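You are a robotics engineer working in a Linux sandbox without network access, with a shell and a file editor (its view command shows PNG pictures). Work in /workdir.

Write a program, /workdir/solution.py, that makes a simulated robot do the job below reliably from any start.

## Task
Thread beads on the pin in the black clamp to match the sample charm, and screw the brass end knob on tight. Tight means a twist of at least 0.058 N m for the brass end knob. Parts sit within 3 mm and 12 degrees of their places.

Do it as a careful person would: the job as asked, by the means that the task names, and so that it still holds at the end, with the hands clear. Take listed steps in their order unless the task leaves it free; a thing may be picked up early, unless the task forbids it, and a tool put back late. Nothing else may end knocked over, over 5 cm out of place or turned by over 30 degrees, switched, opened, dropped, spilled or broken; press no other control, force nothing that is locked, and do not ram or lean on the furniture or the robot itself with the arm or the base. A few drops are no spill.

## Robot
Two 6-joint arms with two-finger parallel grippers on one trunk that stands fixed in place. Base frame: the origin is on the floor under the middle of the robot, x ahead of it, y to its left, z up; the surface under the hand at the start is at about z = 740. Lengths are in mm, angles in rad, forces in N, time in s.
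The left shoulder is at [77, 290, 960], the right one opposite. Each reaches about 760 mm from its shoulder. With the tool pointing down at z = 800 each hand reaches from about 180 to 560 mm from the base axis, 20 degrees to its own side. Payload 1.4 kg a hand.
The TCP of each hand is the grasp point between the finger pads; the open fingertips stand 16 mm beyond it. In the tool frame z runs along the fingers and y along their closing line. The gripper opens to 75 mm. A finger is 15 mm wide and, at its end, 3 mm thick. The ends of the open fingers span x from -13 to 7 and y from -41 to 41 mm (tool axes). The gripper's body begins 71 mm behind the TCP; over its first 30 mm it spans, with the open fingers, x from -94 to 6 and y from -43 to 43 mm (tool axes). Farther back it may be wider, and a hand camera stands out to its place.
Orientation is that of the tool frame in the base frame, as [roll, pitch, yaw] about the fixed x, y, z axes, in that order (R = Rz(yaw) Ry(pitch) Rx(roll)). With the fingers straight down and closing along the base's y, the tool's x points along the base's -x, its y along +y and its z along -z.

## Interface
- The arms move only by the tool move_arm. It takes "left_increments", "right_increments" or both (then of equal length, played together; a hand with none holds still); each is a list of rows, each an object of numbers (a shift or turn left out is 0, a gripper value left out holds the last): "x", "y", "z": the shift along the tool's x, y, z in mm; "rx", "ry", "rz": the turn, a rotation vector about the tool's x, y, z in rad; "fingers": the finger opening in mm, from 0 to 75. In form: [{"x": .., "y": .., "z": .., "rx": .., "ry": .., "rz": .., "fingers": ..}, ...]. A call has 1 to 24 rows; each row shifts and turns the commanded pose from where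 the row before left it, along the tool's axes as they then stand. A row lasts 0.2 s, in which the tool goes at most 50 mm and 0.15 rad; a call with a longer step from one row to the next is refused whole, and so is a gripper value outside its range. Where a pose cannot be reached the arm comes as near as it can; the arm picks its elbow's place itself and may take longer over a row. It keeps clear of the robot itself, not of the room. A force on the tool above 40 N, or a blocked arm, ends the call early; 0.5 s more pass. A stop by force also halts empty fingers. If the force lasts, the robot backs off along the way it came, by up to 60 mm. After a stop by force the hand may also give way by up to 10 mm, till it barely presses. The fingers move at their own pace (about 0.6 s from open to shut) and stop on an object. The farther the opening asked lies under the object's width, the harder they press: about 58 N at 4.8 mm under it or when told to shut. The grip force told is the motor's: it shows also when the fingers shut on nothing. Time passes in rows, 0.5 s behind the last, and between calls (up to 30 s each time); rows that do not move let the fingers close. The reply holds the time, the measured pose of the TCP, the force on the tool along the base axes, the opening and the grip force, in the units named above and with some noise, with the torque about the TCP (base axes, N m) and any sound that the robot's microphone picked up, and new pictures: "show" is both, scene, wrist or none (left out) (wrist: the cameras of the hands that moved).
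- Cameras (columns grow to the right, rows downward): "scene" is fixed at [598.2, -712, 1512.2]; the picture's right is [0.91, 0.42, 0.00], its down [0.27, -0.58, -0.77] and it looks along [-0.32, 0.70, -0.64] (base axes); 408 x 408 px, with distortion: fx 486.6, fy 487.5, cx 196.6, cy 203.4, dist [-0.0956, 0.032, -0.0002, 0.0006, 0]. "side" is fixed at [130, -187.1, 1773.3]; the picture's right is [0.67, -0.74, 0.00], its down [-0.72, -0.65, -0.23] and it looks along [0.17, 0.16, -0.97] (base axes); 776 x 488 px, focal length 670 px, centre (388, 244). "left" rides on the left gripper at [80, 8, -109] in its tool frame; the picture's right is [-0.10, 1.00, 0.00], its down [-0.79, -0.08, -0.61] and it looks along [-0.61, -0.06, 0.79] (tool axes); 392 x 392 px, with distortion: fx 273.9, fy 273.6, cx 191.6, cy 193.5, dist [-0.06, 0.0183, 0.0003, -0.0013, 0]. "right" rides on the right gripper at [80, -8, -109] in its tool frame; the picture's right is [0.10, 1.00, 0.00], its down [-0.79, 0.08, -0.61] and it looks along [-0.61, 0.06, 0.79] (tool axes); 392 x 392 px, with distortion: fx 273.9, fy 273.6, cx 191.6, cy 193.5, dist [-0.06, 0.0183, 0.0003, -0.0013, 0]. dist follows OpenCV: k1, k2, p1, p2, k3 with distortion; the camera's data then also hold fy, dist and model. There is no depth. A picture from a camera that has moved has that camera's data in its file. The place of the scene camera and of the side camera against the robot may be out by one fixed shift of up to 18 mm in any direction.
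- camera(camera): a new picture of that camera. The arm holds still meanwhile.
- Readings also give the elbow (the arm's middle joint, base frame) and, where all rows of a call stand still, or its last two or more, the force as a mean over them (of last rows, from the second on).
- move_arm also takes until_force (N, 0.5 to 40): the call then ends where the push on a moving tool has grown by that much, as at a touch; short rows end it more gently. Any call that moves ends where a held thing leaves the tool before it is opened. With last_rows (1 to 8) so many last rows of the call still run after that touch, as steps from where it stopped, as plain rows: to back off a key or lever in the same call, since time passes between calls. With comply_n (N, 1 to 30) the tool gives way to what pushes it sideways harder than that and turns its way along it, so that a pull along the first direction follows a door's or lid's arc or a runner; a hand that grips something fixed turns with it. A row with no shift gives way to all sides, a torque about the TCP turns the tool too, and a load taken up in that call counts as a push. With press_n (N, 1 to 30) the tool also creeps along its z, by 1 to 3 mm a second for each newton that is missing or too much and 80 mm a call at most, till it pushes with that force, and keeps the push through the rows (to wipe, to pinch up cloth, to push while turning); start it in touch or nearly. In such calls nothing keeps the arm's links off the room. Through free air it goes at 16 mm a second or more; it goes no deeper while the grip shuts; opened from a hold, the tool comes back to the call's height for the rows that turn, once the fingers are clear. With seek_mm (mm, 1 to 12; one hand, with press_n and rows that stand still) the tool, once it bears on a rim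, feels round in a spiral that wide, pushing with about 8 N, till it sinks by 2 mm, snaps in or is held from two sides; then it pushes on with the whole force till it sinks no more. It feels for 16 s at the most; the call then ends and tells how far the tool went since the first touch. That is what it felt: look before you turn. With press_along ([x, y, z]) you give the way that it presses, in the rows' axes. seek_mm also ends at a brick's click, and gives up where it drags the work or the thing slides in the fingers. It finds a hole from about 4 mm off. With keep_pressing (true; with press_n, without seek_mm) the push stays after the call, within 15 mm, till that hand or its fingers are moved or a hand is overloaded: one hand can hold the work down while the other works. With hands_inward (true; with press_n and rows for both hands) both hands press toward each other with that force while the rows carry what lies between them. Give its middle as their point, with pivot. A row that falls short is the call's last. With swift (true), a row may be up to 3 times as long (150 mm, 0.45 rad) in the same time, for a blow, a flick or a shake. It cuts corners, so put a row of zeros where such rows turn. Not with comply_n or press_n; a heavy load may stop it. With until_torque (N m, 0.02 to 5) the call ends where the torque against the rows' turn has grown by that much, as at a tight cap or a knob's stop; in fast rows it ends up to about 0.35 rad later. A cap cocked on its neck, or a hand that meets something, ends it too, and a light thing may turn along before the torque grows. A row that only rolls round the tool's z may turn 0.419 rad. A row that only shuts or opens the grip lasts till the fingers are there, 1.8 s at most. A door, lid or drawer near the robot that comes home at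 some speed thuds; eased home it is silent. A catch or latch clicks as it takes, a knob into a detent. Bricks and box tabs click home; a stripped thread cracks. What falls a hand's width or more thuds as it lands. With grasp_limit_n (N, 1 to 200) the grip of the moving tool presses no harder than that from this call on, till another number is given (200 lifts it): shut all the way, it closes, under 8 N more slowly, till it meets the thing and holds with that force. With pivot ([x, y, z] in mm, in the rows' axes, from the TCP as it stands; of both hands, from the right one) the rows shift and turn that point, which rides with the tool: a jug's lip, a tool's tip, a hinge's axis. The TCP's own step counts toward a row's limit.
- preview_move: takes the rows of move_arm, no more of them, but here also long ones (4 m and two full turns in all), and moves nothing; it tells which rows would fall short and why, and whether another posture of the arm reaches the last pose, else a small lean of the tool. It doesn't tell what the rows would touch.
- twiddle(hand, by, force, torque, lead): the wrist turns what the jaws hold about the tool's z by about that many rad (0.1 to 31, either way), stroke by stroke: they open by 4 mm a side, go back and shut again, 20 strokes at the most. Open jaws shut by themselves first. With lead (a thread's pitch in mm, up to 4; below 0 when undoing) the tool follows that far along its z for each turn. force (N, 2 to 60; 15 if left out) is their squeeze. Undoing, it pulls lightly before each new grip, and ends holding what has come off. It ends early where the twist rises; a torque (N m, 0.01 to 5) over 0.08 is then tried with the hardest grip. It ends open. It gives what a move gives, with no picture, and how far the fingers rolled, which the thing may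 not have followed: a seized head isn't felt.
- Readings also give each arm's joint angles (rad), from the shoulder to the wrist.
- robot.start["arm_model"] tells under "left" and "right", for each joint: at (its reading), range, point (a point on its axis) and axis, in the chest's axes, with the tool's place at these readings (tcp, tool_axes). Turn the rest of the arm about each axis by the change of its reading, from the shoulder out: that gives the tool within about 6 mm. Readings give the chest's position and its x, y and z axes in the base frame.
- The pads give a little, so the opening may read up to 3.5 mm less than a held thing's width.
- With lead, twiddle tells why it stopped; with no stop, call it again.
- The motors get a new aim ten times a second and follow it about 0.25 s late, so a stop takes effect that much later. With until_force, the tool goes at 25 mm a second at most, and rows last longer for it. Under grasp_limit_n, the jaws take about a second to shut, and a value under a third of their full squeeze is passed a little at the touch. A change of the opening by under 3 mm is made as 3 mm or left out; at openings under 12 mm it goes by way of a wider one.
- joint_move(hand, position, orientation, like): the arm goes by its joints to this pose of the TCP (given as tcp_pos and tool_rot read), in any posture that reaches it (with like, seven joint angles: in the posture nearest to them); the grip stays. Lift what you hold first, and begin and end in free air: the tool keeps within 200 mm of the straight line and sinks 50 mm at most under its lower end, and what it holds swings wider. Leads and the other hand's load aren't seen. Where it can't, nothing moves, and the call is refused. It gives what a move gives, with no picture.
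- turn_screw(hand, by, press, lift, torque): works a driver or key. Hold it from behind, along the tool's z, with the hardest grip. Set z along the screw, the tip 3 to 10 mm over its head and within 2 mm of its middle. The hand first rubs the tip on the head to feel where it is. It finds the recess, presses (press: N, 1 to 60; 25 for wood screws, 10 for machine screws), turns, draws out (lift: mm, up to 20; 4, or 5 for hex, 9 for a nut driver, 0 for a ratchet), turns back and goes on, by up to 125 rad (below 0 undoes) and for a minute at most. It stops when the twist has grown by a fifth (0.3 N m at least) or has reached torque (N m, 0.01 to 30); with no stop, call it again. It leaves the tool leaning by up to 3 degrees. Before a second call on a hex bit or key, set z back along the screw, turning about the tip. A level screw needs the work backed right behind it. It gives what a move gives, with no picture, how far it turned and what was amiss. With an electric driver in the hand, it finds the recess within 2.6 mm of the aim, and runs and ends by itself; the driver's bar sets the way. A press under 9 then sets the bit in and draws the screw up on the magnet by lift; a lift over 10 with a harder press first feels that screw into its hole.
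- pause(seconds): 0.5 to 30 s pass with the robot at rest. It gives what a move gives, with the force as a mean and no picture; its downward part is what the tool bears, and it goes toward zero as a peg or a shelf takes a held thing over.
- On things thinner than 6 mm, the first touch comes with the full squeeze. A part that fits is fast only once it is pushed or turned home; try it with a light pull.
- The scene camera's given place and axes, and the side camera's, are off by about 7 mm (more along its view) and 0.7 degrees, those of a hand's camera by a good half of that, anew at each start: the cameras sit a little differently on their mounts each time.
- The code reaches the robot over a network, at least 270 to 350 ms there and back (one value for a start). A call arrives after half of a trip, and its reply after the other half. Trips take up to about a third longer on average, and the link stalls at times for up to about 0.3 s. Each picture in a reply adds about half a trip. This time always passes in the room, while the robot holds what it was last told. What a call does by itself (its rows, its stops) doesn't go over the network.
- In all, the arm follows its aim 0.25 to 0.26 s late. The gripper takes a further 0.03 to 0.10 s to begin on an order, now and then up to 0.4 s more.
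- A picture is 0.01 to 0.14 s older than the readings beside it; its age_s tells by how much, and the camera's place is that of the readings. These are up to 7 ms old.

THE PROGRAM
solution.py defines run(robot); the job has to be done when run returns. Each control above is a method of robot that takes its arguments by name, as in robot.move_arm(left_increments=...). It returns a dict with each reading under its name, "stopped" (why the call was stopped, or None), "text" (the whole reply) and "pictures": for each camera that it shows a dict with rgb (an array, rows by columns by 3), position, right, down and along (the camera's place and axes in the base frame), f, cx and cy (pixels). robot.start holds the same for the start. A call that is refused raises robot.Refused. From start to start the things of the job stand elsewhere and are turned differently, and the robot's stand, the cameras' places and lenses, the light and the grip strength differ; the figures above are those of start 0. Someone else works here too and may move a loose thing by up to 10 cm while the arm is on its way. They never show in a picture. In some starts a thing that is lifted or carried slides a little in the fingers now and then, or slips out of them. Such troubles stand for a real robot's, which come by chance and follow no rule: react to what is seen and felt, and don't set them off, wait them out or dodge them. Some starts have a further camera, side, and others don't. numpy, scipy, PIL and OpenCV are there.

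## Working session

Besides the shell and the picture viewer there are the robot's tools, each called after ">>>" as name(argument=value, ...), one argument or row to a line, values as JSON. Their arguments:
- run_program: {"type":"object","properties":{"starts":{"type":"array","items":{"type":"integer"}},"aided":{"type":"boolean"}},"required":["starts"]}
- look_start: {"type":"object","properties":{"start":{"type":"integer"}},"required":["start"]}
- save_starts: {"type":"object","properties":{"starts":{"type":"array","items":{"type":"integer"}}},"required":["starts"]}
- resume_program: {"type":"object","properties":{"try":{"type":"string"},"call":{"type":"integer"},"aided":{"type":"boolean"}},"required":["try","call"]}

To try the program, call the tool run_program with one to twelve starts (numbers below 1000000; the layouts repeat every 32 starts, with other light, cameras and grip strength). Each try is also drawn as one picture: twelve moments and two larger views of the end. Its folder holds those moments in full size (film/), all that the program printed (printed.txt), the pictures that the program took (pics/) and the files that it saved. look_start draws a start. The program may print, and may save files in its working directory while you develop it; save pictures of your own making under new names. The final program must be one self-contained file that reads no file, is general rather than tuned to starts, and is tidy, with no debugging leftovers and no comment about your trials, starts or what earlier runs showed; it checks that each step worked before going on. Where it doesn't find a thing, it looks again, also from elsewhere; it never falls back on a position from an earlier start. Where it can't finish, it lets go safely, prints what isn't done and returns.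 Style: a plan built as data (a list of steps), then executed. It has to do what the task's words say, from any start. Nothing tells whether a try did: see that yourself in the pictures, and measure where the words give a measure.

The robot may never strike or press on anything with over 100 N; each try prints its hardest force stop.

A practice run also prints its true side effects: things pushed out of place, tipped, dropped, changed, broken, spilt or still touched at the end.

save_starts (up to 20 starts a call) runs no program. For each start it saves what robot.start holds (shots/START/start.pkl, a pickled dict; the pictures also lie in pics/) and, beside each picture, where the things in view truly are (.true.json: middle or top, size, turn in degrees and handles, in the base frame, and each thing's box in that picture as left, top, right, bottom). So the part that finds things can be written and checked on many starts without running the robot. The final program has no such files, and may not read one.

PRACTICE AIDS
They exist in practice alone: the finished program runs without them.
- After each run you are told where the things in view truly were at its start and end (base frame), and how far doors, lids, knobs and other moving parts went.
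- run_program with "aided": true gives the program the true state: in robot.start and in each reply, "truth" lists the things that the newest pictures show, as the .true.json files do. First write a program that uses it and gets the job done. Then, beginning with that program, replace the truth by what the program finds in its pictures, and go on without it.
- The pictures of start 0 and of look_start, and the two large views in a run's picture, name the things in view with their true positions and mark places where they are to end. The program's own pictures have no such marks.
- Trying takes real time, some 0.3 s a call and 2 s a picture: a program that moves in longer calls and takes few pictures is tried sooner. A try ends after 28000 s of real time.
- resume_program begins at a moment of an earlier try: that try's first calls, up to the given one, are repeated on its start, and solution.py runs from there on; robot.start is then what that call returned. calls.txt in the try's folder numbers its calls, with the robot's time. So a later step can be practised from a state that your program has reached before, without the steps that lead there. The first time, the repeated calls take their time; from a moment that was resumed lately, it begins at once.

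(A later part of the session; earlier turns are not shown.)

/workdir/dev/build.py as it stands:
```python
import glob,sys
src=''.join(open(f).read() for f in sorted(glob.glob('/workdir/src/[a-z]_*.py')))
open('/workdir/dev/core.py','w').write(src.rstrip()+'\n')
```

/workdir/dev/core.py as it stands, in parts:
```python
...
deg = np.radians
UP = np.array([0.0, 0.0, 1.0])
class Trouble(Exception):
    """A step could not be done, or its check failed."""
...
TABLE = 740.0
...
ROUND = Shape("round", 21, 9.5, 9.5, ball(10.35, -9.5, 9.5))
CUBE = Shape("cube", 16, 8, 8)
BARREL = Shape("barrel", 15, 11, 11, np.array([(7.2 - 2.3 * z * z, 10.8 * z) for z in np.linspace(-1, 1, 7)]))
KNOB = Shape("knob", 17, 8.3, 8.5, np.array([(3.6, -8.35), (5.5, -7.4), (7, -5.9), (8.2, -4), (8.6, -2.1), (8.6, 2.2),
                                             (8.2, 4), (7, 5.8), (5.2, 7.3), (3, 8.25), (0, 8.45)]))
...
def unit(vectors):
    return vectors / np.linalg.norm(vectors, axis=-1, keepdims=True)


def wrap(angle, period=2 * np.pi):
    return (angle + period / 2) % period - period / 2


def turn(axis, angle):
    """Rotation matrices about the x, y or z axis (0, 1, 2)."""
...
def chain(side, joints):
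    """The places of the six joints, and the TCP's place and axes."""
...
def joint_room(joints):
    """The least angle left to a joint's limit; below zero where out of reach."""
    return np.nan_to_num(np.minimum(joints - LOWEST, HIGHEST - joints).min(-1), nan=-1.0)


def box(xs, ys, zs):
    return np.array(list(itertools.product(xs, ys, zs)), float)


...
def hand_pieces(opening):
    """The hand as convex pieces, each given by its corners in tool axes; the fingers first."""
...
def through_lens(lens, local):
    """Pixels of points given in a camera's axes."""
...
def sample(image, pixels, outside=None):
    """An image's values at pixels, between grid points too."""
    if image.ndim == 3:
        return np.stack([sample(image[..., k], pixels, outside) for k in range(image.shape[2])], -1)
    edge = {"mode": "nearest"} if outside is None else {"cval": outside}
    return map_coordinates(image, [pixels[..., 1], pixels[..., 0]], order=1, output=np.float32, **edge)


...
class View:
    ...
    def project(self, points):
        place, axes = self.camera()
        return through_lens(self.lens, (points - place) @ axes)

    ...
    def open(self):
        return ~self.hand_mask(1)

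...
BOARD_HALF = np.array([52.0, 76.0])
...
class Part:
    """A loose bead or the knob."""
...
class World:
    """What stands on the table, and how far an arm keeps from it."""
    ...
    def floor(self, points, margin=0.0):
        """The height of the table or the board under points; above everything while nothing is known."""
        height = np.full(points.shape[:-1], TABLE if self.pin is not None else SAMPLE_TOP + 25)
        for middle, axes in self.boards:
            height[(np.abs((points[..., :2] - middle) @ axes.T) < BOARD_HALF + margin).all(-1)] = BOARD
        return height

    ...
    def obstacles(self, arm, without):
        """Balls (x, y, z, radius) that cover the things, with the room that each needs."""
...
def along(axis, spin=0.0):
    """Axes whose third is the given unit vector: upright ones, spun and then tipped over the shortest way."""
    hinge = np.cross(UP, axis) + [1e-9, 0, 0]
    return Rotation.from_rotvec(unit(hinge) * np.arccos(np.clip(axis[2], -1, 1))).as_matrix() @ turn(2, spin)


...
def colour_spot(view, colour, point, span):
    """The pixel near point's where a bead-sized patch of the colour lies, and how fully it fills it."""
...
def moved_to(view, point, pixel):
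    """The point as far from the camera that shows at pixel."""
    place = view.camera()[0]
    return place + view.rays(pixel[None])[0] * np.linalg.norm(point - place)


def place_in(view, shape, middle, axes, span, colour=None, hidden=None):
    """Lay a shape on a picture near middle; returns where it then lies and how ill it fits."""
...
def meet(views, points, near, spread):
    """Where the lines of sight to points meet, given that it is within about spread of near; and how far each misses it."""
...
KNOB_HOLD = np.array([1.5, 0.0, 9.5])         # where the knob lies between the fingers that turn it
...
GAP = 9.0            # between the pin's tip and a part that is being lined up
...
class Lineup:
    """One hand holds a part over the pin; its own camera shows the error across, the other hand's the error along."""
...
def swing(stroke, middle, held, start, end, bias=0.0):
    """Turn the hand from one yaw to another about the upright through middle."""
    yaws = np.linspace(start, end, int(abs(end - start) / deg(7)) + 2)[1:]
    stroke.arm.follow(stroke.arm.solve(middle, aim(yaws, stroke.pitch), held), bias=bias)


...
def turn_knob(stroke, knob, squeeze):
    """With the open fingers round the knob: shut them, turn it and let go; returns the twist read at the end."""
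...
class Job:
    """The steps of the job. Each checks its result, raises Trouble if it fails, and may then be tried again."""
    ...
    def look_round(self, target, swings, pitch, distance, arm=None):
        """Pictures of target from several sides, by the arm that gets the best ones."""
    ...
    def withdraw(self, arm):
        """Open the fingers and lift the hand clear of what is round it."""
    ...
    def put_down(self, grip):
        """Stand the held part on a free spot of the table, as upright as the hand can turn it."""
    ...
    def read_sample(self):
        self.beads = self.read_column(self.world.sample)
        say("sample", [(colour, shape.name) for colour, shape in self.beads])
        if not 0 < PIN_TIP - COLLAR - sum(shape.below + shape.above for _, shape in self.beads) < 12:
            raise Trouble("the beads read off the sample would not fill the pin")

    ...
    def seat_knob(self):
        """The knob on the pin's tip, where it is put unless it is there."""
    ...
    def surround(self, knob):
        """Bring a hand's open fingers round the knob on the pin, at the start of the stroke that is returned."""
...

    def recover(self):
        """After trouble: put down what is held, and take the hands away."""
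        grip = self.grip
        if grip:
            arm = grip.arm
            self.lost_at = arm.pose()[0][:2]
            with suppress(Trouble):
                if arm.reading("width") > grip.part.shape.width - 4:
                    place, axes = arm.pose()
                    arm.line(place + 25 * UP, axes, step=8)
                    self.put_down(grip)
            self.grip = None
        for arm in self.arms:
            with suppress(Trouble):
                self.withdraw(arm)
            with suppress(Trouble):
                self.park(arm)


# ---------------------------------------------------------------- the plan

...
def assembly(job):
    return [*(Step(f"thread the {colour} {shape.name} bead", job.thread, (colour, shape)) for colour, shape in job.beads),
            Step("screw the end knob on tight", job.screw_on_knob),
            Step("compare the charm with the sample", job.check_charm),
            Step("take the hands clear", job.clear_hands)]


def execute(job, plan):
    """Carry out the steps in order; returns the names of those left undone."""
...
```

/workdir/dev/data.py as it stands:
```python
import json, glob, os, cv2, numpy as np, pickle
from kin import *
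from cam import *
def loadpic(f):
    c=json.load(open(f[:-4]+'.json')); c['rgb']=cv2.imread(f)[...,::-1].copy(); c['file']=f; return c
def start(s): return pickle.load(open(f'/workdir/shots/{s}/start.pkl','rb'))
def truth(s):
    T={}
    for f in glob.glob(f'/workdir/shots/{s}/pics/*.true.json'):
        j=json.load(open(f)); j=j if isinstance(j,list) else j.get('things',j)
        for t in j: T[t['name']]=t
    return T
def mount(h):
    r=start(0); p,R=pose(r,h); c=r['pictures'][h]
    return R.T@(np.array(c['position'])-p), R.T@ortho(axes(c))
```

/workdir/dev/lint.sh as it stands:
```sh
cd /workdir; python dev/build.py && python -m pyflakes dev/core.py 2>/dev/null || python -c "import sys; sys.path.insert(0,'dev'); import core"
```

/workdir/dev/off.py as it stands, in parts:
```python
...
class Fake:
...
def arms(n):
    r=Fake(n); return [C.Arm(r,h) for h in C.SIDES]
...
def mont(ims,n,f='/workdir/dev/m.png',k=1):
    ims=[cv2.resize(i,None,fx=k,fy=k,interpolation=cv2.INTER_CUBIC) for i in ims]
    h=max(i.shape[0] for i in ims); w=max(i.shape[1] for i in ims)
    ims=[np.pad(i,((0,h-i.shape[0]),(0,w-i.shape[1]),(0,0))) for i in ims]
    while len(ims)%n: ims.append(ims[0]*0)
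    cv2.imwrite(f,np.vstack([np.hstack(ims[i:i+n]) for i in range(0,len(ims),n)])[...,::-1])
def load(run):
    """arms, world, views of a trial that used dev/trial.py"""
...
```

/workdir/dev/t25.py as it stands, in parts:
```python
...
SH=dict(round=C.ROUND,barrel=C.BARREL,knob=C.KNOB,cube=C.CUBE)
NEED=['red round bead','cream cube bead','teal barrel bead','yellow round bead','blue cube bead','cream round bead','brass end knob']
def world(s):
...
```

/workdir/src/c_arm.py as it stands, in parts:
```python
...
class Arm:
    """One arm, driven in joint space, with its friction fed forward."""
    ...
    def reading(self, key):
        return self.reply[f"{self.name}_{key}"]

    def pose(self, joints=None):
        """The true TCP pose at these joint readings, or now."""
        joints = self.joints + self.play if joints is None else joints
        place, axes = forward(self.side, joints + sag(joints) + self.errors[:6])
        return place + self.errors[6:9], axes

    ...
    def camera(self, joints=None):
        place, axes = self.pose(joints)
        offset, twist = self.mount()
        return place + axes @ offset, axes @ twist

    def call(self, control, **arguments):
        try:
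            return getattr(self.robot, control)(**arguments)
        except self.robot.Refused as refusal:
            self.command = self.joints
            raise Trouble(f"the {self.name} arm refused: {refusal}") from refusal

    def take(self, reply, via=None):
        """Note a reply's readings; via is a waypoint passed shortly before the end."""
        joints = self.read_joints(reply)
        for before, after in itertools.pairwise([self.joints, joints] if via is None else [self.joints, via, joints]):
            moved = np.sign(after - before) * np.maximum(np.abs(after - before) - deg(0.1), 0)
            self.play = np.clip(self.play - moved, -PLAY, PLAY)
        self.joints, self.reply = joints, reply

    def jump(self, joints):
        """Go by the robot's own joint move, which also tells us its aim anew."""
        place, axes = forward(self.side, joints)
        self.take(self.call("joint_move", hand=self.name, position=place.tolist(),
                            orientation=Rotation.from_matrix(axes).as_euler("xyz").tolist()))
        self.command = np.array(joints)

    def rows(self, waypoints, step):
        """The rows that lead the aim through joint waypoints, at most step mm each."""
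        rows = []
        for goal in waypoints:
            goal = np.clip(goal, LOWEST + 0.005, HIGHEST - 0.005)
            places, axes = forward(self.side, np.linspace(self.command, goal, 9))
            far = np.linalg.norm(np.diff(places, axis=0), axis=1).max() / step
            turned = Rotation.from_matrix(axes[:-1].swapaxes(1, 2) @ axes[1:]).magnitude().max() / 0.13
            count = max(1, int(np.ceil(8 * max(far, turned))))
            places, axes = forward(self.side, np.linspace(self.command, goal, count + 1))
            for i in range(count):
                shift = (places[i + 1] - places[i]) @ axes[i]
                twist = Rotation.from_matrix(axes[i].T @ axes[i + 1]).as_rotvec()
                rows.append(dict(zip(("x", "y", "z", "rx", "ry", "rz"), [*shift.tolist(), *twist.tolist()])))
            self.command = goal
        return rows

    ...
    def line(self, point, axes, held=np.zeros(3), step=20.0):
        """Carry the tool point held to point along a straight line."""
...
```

```bash
cd /workdir && python - <<'E'
p='/workdir/src/c_arm.py'; s=open(p).read()
s=s.replace('''            self.command = self.joints
            raise Trouble(f"the {self.name} arm refused''','''            raise Trouble(f"the {self.name} arm refused''')
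s=s.replace('''    def rows(self, waypoints, step):''','''    def halt(self):
        """Make the aim the pose that the arm has got to."""
        self.take(self.call("pause", seconds=0.5))
        self.jump(self.joints)

    def rows(self, waypoints, step):''')
open(p,'w').write(s)
p='/workdir/src/k_job.py'; s=open(p).read()
a=s.index('    def recover'); b=s.index('# ---------------------------------------------------------------- the plan')
s=s[:a]+'''    def recover(self):
        """After trouble: put down what is held, and take the hands away."""
        for arm in self.arms:
            with suppress(Trouble):
                arm.halt()
        if self.grip:
            arm, part = self.grip.arm, self.grip.part
            place, axes = arm.pose()
            self.lost_at = place[:2]
            with suppress(Trouble):
                if arm.reading("width") > part.shape.width - 4:
                    arm.line(place + 25 * UP, axes, step=8)
                    self.put_down(self.grip)
            self.grip = None
        for action, arm in itertools.product((self.withdraw, self.park), self.arms):
            with suppress(Trouble):
                action(arm)


'''+s[b:]
open(p,'w').write(s)
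E
sh dev/lint.sh; cat > dev/dry.py <<'E'
"""all planning of the job on a true layout, with ideal arms and no pictures"""
from t25 import *
from core import *
import sys, traceback
C.say=lambda *a: None
OUT=[]; DIST=[0]
def follow(self,path,*a,**k):
    path=np.vstack([self.joints,path]); assert joint_room(path).min()>-0.01, 'limit'
    self.joints=path[-1].copy(); DIST[0]+=1
def fingers(self,o,force=None):
    self.opening=o or HELD[0]; self.reply=dict(self.reply); self.reply[self.name+'_width']=self.opening; return self.opening
class V:
    def __init__(s,a): s.arm=a
HELD=[20]
Arm.follow=follow; Arm.fingers=fingers; Arm.look=lambda s:V(s); Arm.jump=lambda s,j:None; Arm.halt=lambda s:None
def settle(s,point,held=np.zeros(3),*a,**k): s.line(point,s.pose()[1],held); return True
Arm.settle=settle
def identify_(world,part,views): part.shape,part.axes=part.true
def grasp_(grip):
    a,p=grip.arm,grip.part; a.line(p.middle,grip.axes,grip.held); grip.part_axes; HELD[0]=p.shape.width-.8; a.fingers(0)
    OUT.append('%s%.0f(%.1f)'%(a.name[0],np.degrees(grip.pitch),grip.cost)); LAST[0]=grip
def touch_(arm,middle,held):
    arm.line(middle,arm.pose()[1],held); g=LAST[0]; ax=arm.pose()[1]@g.part_axes; t=np.degrees(np.arccos(min(ax[2,2],1)))
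    if t<20: ax=turn(2,np.arctan2(ax[1,0],ax[0,0]))
    elif g.part.shape is BARREL: ax=along(unit(ax[:,2]*(1,1,0)))
    g.part.true=(g.part.shape,ax); OUT.append('>%s@%.0f,%.0f t%.0f'%(np.degrees(np.arcsin(-arm.pose()[1][2,0])).round().astype(int),*middle[:2],t))
LAST=[0]
C.identify=identify_; C.grasp=grasp_; C.touch_down=touch_; C.check_hold=lambda *a,**k:None; C.sight=lambda *a:None
def line_up(s,o):
    r=s.tip-s.watcher.camera()[0]; s.arm.line(s.tip+GAP*UP,s.axes,s.grip.mouth)
    az=s.arm.side*np.degrees(wrap(np.arctan2(r[1],r[0])-s.yaw)); el=np.degrees(np.arcsin(-unit(r)[2])); d=np.linalg.norm(r)
    if not 115<az<155 or el>42 or d>300: OUT.append('[az%.0f el%.0f d%.0f]'%(az,el,d))
Lineup.line_up=line_up; Lineup.enter=lambda s,d:s.arm.line(s.tip-d*UP,s.axes,s.grip.mouth) or True
C.bare_pin=lambda *a:0; C.front_colours=lambda *a:np.ones(5); World.find_parts=lambda s,v:None
C.read_charm=lambda *a:[('red',ROUND),('cream',CUBE),('teal',BARREL),('gold',ROUND),('blue',CUBE),('cream',ROUND)]
def kop(s): s.look_round(np.r_[s.world.pin,902],deg([-30,30]),deg(30),200); return Part('gold',np.r_[s.world.pin,903],shape=KNOB,axes=np.eye(3))
Job.knob_on_pin=kop
C.swing_back=lambda st,k,rise:swing(st,k.middle+rise*UP,KNOB_HOLD,st.end,st.start)
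C.turn_knob=lambda st,k,*a:swing(st,k.middle,KNOB_HOLD,st.start,st.end)
def screw(s):
    k=s.seat_knob(); st=s.surround(k); C.turn_knob(st,k); s.withdraw(st.arm)
Job.screw_on_knob=screw
for s in map(int,sys.argv[1:]):
    W,P=world(s)
    if W is None or any(n not in P for n in NEED): print(s,'unknown',W and [n for n in NEED if n not in P]); continue
    J=Job(Fake(s)); J.arms=W.arms; J.world=W; rng=np.random.default_rng(s); OUT.clear(); t=time.process_time()
    for n,p in P.items():
        p.colour={'brass':'gold','yellow':'gold'}.get(p.colour,p.colour); p.yellowness=0.5 if 'knob' in n else 0.8
        ax=p.axes if p.tilt<10 else turn(2,rng.uniform(0,6.28))@turn(1,deg(p.tilt)); p.true=(p.shape,ax); p.shape=p.axes=None
    sp=box(np.arange(270,571,30),np.arange(-270,271,30),[TABLE]); rings=sp[:,None]+36*turn(2,deg(np.arange(0,360,30)))[:,:,0]
    W.bare_spots=sp[(W.floor(rings,5)==TABLE).all(1),:2]
    try:
        J.read_sample(); plan=assembly(J)
        for st in plan:
            u=execute(J,[st]); OUT.append('|')
            if u: OUT.append('FAIL'); break
    except Exception: traceback.print_exc()
    print(s,W.pin.astype(int),' '.join(OUT),'%.0fs'%(time.process_time()-t),flush=True)
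E
cd dev; (timeout 560 python dry.py 0 1 2 3 4 5 6 7 8 9 10 11 12 13 14 15 > /tmp/d1 2>&1 &) ; timeout 560 python dry.py 16 17 18 19 20 21 22 23 24 25 26 27 28 29 30 31 > /tmp/d2 2>&1; sleep 10; cat /tmp/d1 /tmp/d2
```

```text
0 [365  20] l-4(2.4) [az129 el5 d311] | r20(0.9) | r20(0.0) | l36(2.1) | l44(2.9) | r-20(0.8) >-20@360,-270 t0 r20(0.2) | r24(3.5) | | | 56s
Trouble at the step 'thread the gold round bead': neither hand can take the gold part where it lies.
1 [465  70] r32(0.3) | l20(1.3) | l24(1.0) | | l20(0.8) | l32(1.4) | l40(1.0) | | | 36s
2 [415 120] l16(0.3) | l40(1.8) | r32(0.9) | r40(1.1) | r40(1.2) | r32(0.3) | r44(1.3) | | | 29s
3 [465 -30] r20(0.4) | r32(1.0) | r24(0.0) | r24(0.3) | r20(0.7) | r28(0.6) | r24(0.6) | | | 30s
4 [515 -30] r32(0.3) | l48(2.6) | r32(0.3) | l36(0.8) | l44(1.5) | l36(0.5) | r32(0.8) | | | 20s
5 [515 -30] r32(0.3) | l36(1.8) | l36(0.1) | l36(0.3) | l40(3.1) | r40(0.5) | r44(2.8) >-28@360,-270 t25 r4(0.1) >-20@390,-270 t1 r32(0.7) | | | 45s
6 [415  70] l44(3.2) | l16(1.3) | l20(0.1) | l16(0.4) | l28(1.1) | r28(1.2) | r28(0.8) | | | 35s
7 [415 120] l8(0.5) | l12(1.3) | r36(0.0) | r40(1.5) | r32(1.1) | l24(1.0) | l16(0.9) | | | 33s
Trouble at the step 'thread the cream cube bead': neither hand can take the cream part where it lies.
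8 [465 -30] r20(0.4) | | r24(0.1) | l36(0.7) | l28(0.8) | r28(0.4) | r20(0.7) | | | 34s
Trouble at the step 'thread the red round bead': neither hand can take the red part where it lies.
9 [415 -30] | l16(3.4) | l20(1.0) | l20(0.3) | r16(4.4) | r16(0.2) | r28(0.7) | | | 44s
10 [465  20] r28(0.3) | l24(0.8) | r28(0.6) | l24(0.8) | l44(1.8) | l24(0.2) | r32(1.0) | | | 29s
11 [415  70] r28(0.3) | r28(2.2) | r28(0.2) | r40(2.0) >48@570,-240 t98 r12(0.2) >48@330,0 t62 r8(2.4) >48@570,-240 t22 r16(0.0) >40@570,-270 t2 r28(0.3) | r28(1.8) | r28(0.3) | l28(1.6) | | | 75s
12 [465  20] r28(0.5) | r32(1.1) | r28(0.0) | l20(0.4) | l24(1.0) | r28(0.5) | r32(1.9) | | | 32s
13 [465  70] r32(0.6) | l20(0.8) | r32(0.0) | r36(0.4) | l16(0.8) | r32(0.3) | r32(1.0) | | | 25s
14 [415  70] l16(0.2) | l16(1.3) | r28(0.2) | l16(0.5) | l40(1.4) | l16(1.0) | l16(2.8) | | | 32s
16 [515 120] r44(0.1) >-28@300,-60 t2 r48(1.2) | l24(0.8) | r48(0.7) | r44(0.4) | l40(2.4) | r48(1.5) | r44(0.9) | | | 42s
Trouble at the step 'thread the cream round bead': neither hand can take the cream part where it lies.
17 [565 -30] r40(3.3) | r40(1.0) | r40(0.0) | r40(0.3) | l44(1.2) | | r40(0.8) | | | 33s
Trouble at the step 'screw the end knob on tight': neither hand can take the gold part where it lies.
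18 [515 -80] l44(0.4) | l44(1.1) | l40(2.9) | r40(1.3) >40@360,90 t0 r28(0.3) | r24(0.9) | r28(0.3) | | | | 56s
19 [515 120] l36(0.7) | l24(0.9) | l24(0.0) | l28(0.3) | l24(0.8) | l44(2.9) | l24(1.0) | | | 28s
20 [415  70] l28(0.8) | l16(1.0) | l24(0.2) | l12(0.9) | l44(2.2) | r28(0.3) | r28(0.7) | | | 26s
21 [415  20] r-16(1.2) >28@570,-270 t1 r20(0.2) | l20(0.9) | l20(0.3) | l16(0.9) | l20(0.8) | l20(0.2) | r20(0.6) | | | 26s
22 unknown None
Trouble at the step 'thread the red round bead': neither hand can take the red part where it lies.
23 [465 120] | l20(1.0) | l20(0.0) | l20(0.2) | l40(1.1) | l16(0.1) | l16(0.7) | | | 36s
Trouble at the step 'thread the cream round bead': the right arm has no clear way.
24 [365  20] l32(1.3) | l12(1.5) | l12(0.4) | l16(0.1) | l-4(3.3) [az138 el5 d311] | l-12(1.4) >-12@450,270 t0 | r16(0.5) | | | 50s
Trouble at the step 'thread the teal barrel bead': the teal part cannot be stood up within reach.
25 [415  70] l12(0.5) | l16(0.6) | r-8(1.8) >48@570,-270 t28 r8(2.2) >48@360,-60 t50 r8(1.5) >48@570,-270 t50 r8(2.2) >48@360,-60 t50 r8(1.5) >48@570,-270 t50 | r28(0.3) | r44(1.8) | r28(0.8) | r36(0.9) | | | 85s
Trouble at the step 'thread the cream cube bead': neither hand can take the cream part where it lies.
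26 [465  70] l28(0.6) | | l24(0.0) | l40(0.4) | l20(0.8) | l20(0.2) | r44(1.3) >-28@360,-180 t21 r4(0.5) >-16@360,0 t1 r32(0.7) | | | 68s
27 [415 -30] r16(0.9) | r16(1.1) | r20(0.2) | l20(0.4) | l20(1.5) | l20(0.2) | l24(1.2) | | | 35s
28 [415 -30] l20(0.2) | r24(2.2) | r36(0.2) | r20(0.2) | l20(2.6) | r20(0.6) | r16(1.1) | | | 33s
29 [415 -80] r40(0.6) | r16(1.6) | r28(4.7) | l28(0.6) | l28(0.9) | r16(0.3) | r24(1.6) | | | 35s
```

```bash
cd /workdir/dev; cat /tmp/d1 | tail -1; cat /tmp/d2 | tail -2 | cut -c1-200; cat > t59.py <<'E'
from t25 import *
from core import *
ims=[]
for s,n in ((1,'yellow round bead'),(8,'cream cube bead'),(9,'red round bead'),(17,'cream round bead'),(18,'brass end knob'),(23,'red round bead'),(26,'cream cube bead'),(24,'cream round bead')):
    W,P=world(s); p=P[n]; print(s,n,p.middle,'pin',W.pin-p.middle[:2],'sample',W.sample-p.middle[:2],[(m[:9],(q.middle-p.middle)[:2].tolist()) for m,q in P.items() if q is not p and np.linalg.norm(q.middle-p.middle)<70])
    im=np.full((400,400,3),255,np.uint8); f=lambda q:(int(200-(q[1]-p.middle[1])*1.2),int(200-(q[0]-p.middle[0])*1.2))
    for m,ax in W.boards: cv2.fillConvexPoly(im,np.array([f(m+(BOARD_HALF*c)@ax) for c in ((1,1),(1,-1),(-1,-1),(-1,1))]),(220,190,150))
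    for b in W.obstacles(W.arms[0],())[:]:
        if b[2]<930: cv2.circle(im,f(b),int(b[3]*1.2),(0,0,0) if b[2]<800 else (0,0,255),1)
    cv2.circle(im,f(p.middle),10,(255,0,0),-1); cv2.line(im,f(p.middle),f(p.middle+30*p.axes[:,0]),(255,0,0),2); cv2.putText(im,'%d %s'%(s,n),(5,15),0,0.5,(0,0,0)); ims.append(im)
mont(ims,4)
E
timeout 100 python t59.py
```

```text
14 [415  70] l16(0.2) | l16(1.3) | r28(0.2) | l16(0.5) | l40(1.4) | l16(1.0) | l16(2.8) | | | 32s
28 [415 -30] l20(0.2) | r24(2.2) | r36(0.2) | r20(0.2) | l20(2.6) | r20(0.6) | r16(1.1) | | | 33s
29 [415 -80] r40(0.6) | r16(1.6) | r28(4.7) | l28(0.6) | l28(0.9) | r16(0.3) | r24(1.6) | | | 35s
1 yellow round bead [595.  96. 749.] pin [-130.  -26.] sample [-18.  67.] []
8 cream cube bead [524. -59. 748.] pin [-59.  29.] sample [74. 27.] []
9 red round bead [476. -11. 749.] pin [-61. -19.] sample [77.  3.] [('blue cube', [17.0, -50.0])]
17 cream round bead [624. -24. 749.] pin [-59.  -6.] sample [81. 44.] [('red round', [38.0, -51.0])]
18 brass end knob [ 491. -125.  749.] pin [24. 45.] sample [163. 169.] []
23 red round bead [430. 107. 750.] pin [35. 13.] sample [186. -23.] [('blue cube', [-24.0, 56.0])]
26 cream cube bead [576.  49. 748.] pin [-111.   21.] sample [88. 39.] []
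24 cream round bead [183.  98. 749.] pin [182. -78.] sample [294.  74.] []
```

View /workdir/dev/m.png

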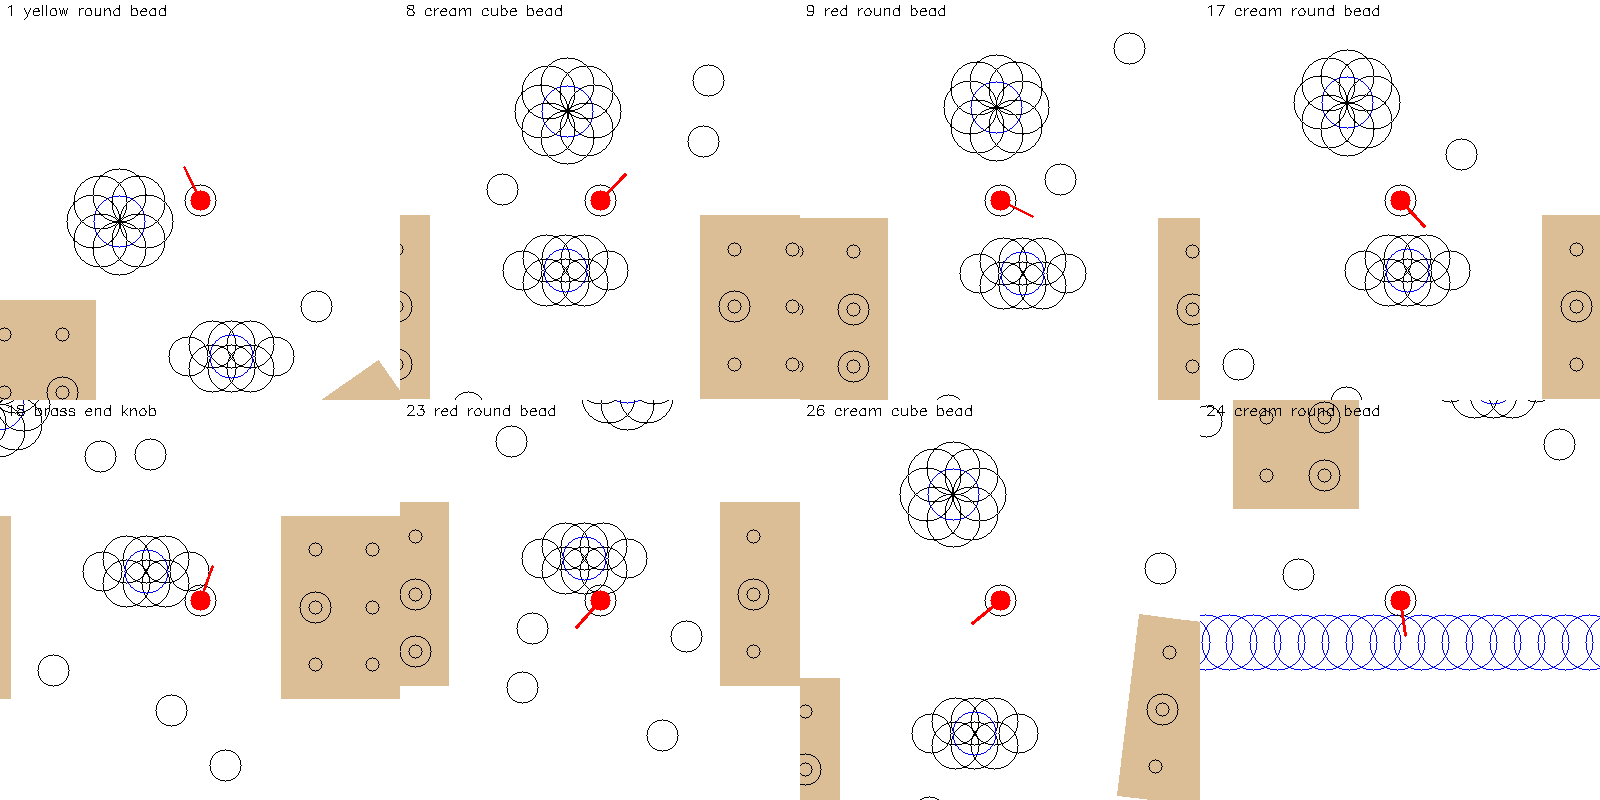

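```bash
cd /workdir/dev; cat > t60.py <<'E'
from off import *
from core import *
T=truth(8)
for n,t in T.items():
    if not n.endswith('bead'): print(n,{k:v for k,v in t.items() if k not in('name','box')})
A,W,V,L=load('017_start3')
ims=[]
idx=[i for i,v in enumerate(V) if i and v.tag.startswith('thread') and V[i-1].tag==v.tag and V[i-1].arm is not v.arm and V[i-1].opening<40]
for i in [idx[0],idx[len(idx)//3],idx[2*len(idx)//3]]:
    v,o=V[i],V[i-1]; p,ax=o.arm.pose(o.joints); im=cv2.resize((255*(v.rgb/255)**0.55).astype(np.uint8),None,fx=1.4,fy=1.4,interpolation=cv2.INTER_CUBIC)
    for k,pc in enumerate(hand_pieces(round(o.opening))):
        h=cv2.convexHull((v.project(p+pc@ax.T)*1.4).astype(np.int32)); cv2.polylines(im,[h],True,[(0,255,0),(255,0,0),(0,0,255),(255,255,0)][k%4],1)
    ims.append(im)
mont(ims,3)
E
timeout 100 python t60.py
```

```text
brass end knob {'centre': [282.0, -122.0, 748.0], 'size': [17.0, 17.0, 17.0], 'yaw': -28.0, 'tilt': 0, 'foot_top_z': [740.0, 757.0]}
dark bead board {'centre': [435.0, -195.0, 747.0], 'size': [104.0, 152.0, 15.0], 'yaw': -90.0, 'tilt': 0, 'foot_top_z': [740.0, 755.0]}
charm pin {'centre': [465.0, -30.0, 826.0], 'size': [18.0, 12.0, 148.0], 'yaw': -90.0, 'tilt': 0, 'foot_top_z': [752.0, 900.0]}
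pale bead board {'centre': [435.0, 135.0, 747.0], 'size': [104.0, 152.0, 15.0], 'yaw': -90.0, 'tilt': 0, 'foot_top_z': [740.0, 755.0]}
sample charm {'centre': [598.0, -32.0, 825.0], 'size': [60.0, 50.0, 171.0], 'yaw': -113.0, 'tilt': 0, 'foot_top_z': [740.0, 911.0]}
```

View /workdir/dev/m.png

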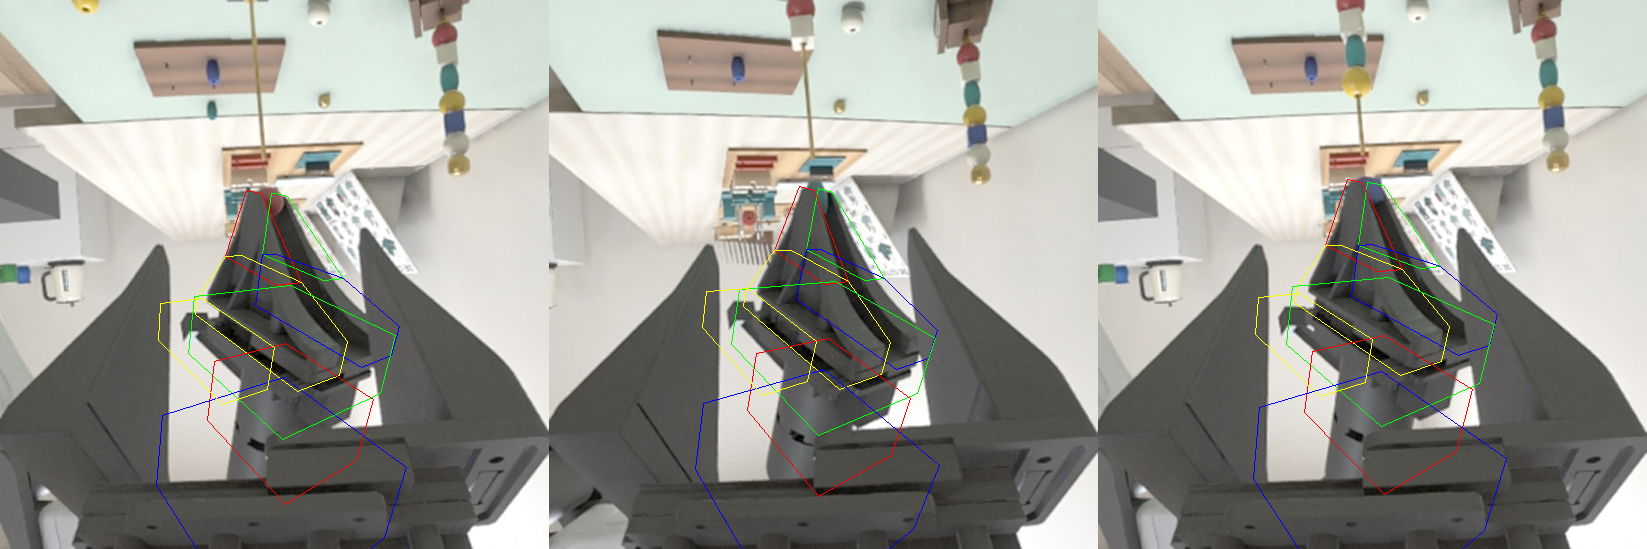

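```bash
cd /workdir/dev; ls ../runs/019_start3/film | head -20; cat > t61.py <<'E'
from off import *
from core import *
ims=[]
for s in (0,3,8,12,17,20,24,27,30,5,9,14):
    st=start(s); A=arms(s)
    for cam in ('scene','side'):
        c=st['pictures'].get(cam)
        if c is None: continue
        R=np.column_stack([c[k] for k in ('right','down','along')]); pr=lambda P: through_lens(c,(P-c['position'])@R)
        for a in A:
            p,ax=a.pose(); w=p+ax@[-44,0,-140]; u=pr(w); d=np.linalg.norm(w-c['position'])
            if 40<u[0]<c['rgb'].shape[1]-40 and 40<u[1]<c['rgb'].shape[0]-40 and cam=='scene':
                r=int(170*c['f']/d); k=200/r
                im=cv2.resize(cv2.getRectSubPix((255*(c['rgb']/255)**0.6).astype(np.uint8),(2*r,2*r),(float(u[0]),float(u[1]))),(400,400),interpolation=cv2.INTER_CUBIC)
                for j,pc in enumerate(hand_pieces(75)[4:]):
                    cv2.polylines(im,[cv2.convexHull(((pr(p+pc@ax.T)-u)*k+200).astype(np.int32))],True,[(0,255,0),(255,0,0),(0,0,255),(255,255,0)][j%4],1)
                for q in chain(a.side,a.joints)[0][3:5]: cv2.circle(im,tuple(((pr(q)-u)*k+200).astype(int)),3,(255,0,255),-1)
                ims.append((d,im))
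ims.sort(key=lambda x:x[0]); mont([i for d,i in ims[:12]],4)
E
timeout 100 python t61.py
```

```text
00_1051s.png
01_1108s.png
02_1167s.png
03_1230s.png
04_1297s.png
05_1366s.png
06_1516s.png
07_1596s.png
08_1681s.png
09_1772s.png
10_1868s.png
11_1940s.png
```

View /workdir/dev/m.png

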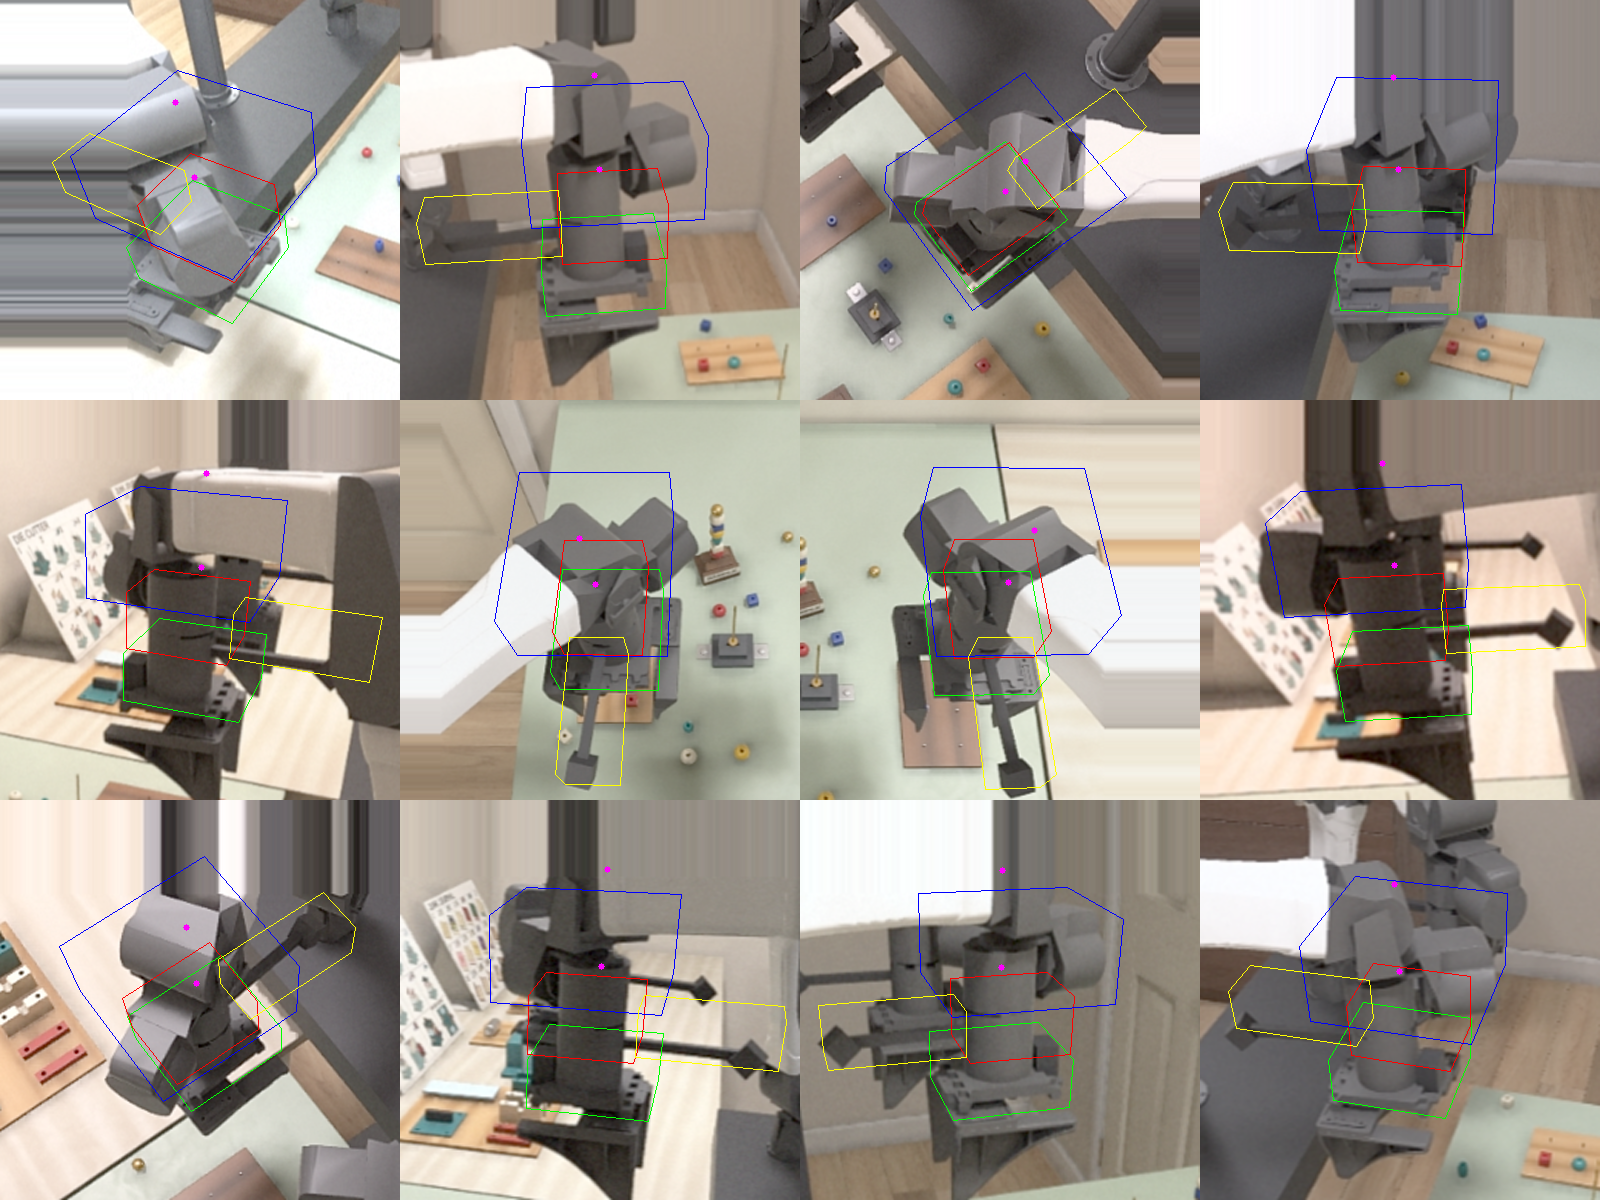

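```bash
cd /workdir/dev; cat > t62.py <<'E'
from off import *
from core import *
ims=[]
for s in (0,5,11,15,16,18,19,21,23,25,26,31):
    A,W,V,L=load(f'013_start{s}'); T=L['truth']
    vs=[v for v in V if v.tag.startswith('sample')][:3]; k=np.r_[W.sample,902.5]
    pl=[place_in(v,KNOB,moved_to(v,k,colour_spot(v,'gold',k,20)[0]),np.eye(3),4,'gold')[0] for v in vs]
    m,ms=meet(vs,pl,k,(10,10,1))
    print(s,'pin err',W.pin-T['charm pin']['centre'][:2],'sample err',W.sample-T['sample charm']['centre'][:2],'knob err',m[:2]-T['sample charm']['centre'][:2],ms.max().round(1))
def rect(v,c,z,r=60,k=3):
    g=np.r_[c,z]+np.arange(r,-r,-1/k)[:,None,None]*[1,0,0]+np.arange(r,-r,-1/k)[:,None]*[0,1,0]
    im=(255*(sample(v.rgb,v.project(g),0)/255)**0.5).astype(np.uint8)
    for i in range(0,2*r*k,10*k): im[i,::4]=im[::4,i]=(255,0,0) if i!=r*k else (0,0,255)
    return im
for s in (18,23):
    A,W,V,L=load(f'013_start{s}')
    for c in (W.pin,W.sample):
        P=np.r_[c,750]; vs=[v for v in V if (np.abs(v.project(P)-196)<160).all() and sample(v.free,v.project(P)[None])[0]>0.5]
        vs.sort(key=lambda v:-unit(v.camera()[0]-P)[2]+np.linalg.norm(v.camera()[0]-P)/1500)
        for v in vs[:2]: ims.append(rect(v,c,745)); print(np.degrees(np.arcsin(unit(v.camera()[0]-P)[2])).round())
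A,W,V,L=load('017_start3')
for v in [v for v in V if v.tag=='thread red round bead'][-1:]+[v for v in V if v.tag=='thread cream cube bead'][-1:]+sorted([v for v in V if v.tag.startswith('thread') and v.opening==75 and (np.abs(v.project(np.r_[W.pin,745])-196)<170).all()],key=lambda v:unit(v.camera()[0]-np.r_[W.pin,750])[2])[:2]:
    c=np.r_[W.pin,740]; ac=unit(np.cross(c-v.camera()[0],UP)); g=c+np.arange(80,-40,-1/3)[:,None,None]*UP+np.arange(-60,60,1/3)[:,None]*ac
    im=(255*(sample(v.rgb,v.project(g),0)/255)**0.5).astype(np.uint8)
    for i in range(0,360,30): im[i,::4]=im[::4,i]=(255,0,0) if i!=240 else (0,0,255)
    ims.append(im)
mont(ims,4)
E
timeout 200 python t62.py
```

```text
0 pin err [0. 0.] sample err [2. 1.] knob err [0.42 0.83] 0.7
5 pin err [ 2. -1.] sample err [ 5. -2.] knob err [-4.25 -6.76] 0.3
11 pin err [0. 3.] sample err [3. 4.] knob err [-1.77  2.45] 1.1
15 pin err [1. 7.] sample err [4. 6.] knob err [-1.7   7.81] 0.8
16 pin err [4. 6.] sample err [7. 4.] knob err [-1.4   5.21] 0.8
18 pin err [3. 2.] sample err [5. 0.] knob err [-0.02  4.26] 1.0
19 pin err [0. 2.] sample err [-2. -1.] knob err [-2.43  0.07] 0.9
21 pin err [0. 3.] sample err [0. 4.] knob err [-5.17  4.86] 1.1
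23 pin err [-1.  2.] sample err [6. 4.] knob err [-4.04  2.22] 1.5
25 pin err [2. 3.] sample err [0. 1.] knob err [-1.46  3.92] 1.1
26 pin err [4. 6.] sample err [3. 8.] knob err [0.08 8.49] 1.0
31 pin err [0. 1.] sample err [ 1. -1.] knob err [-2.25  0.12] 0.6
76.0
60.0
46.0
42.0
74.0
65.0
48.0
48.0
```

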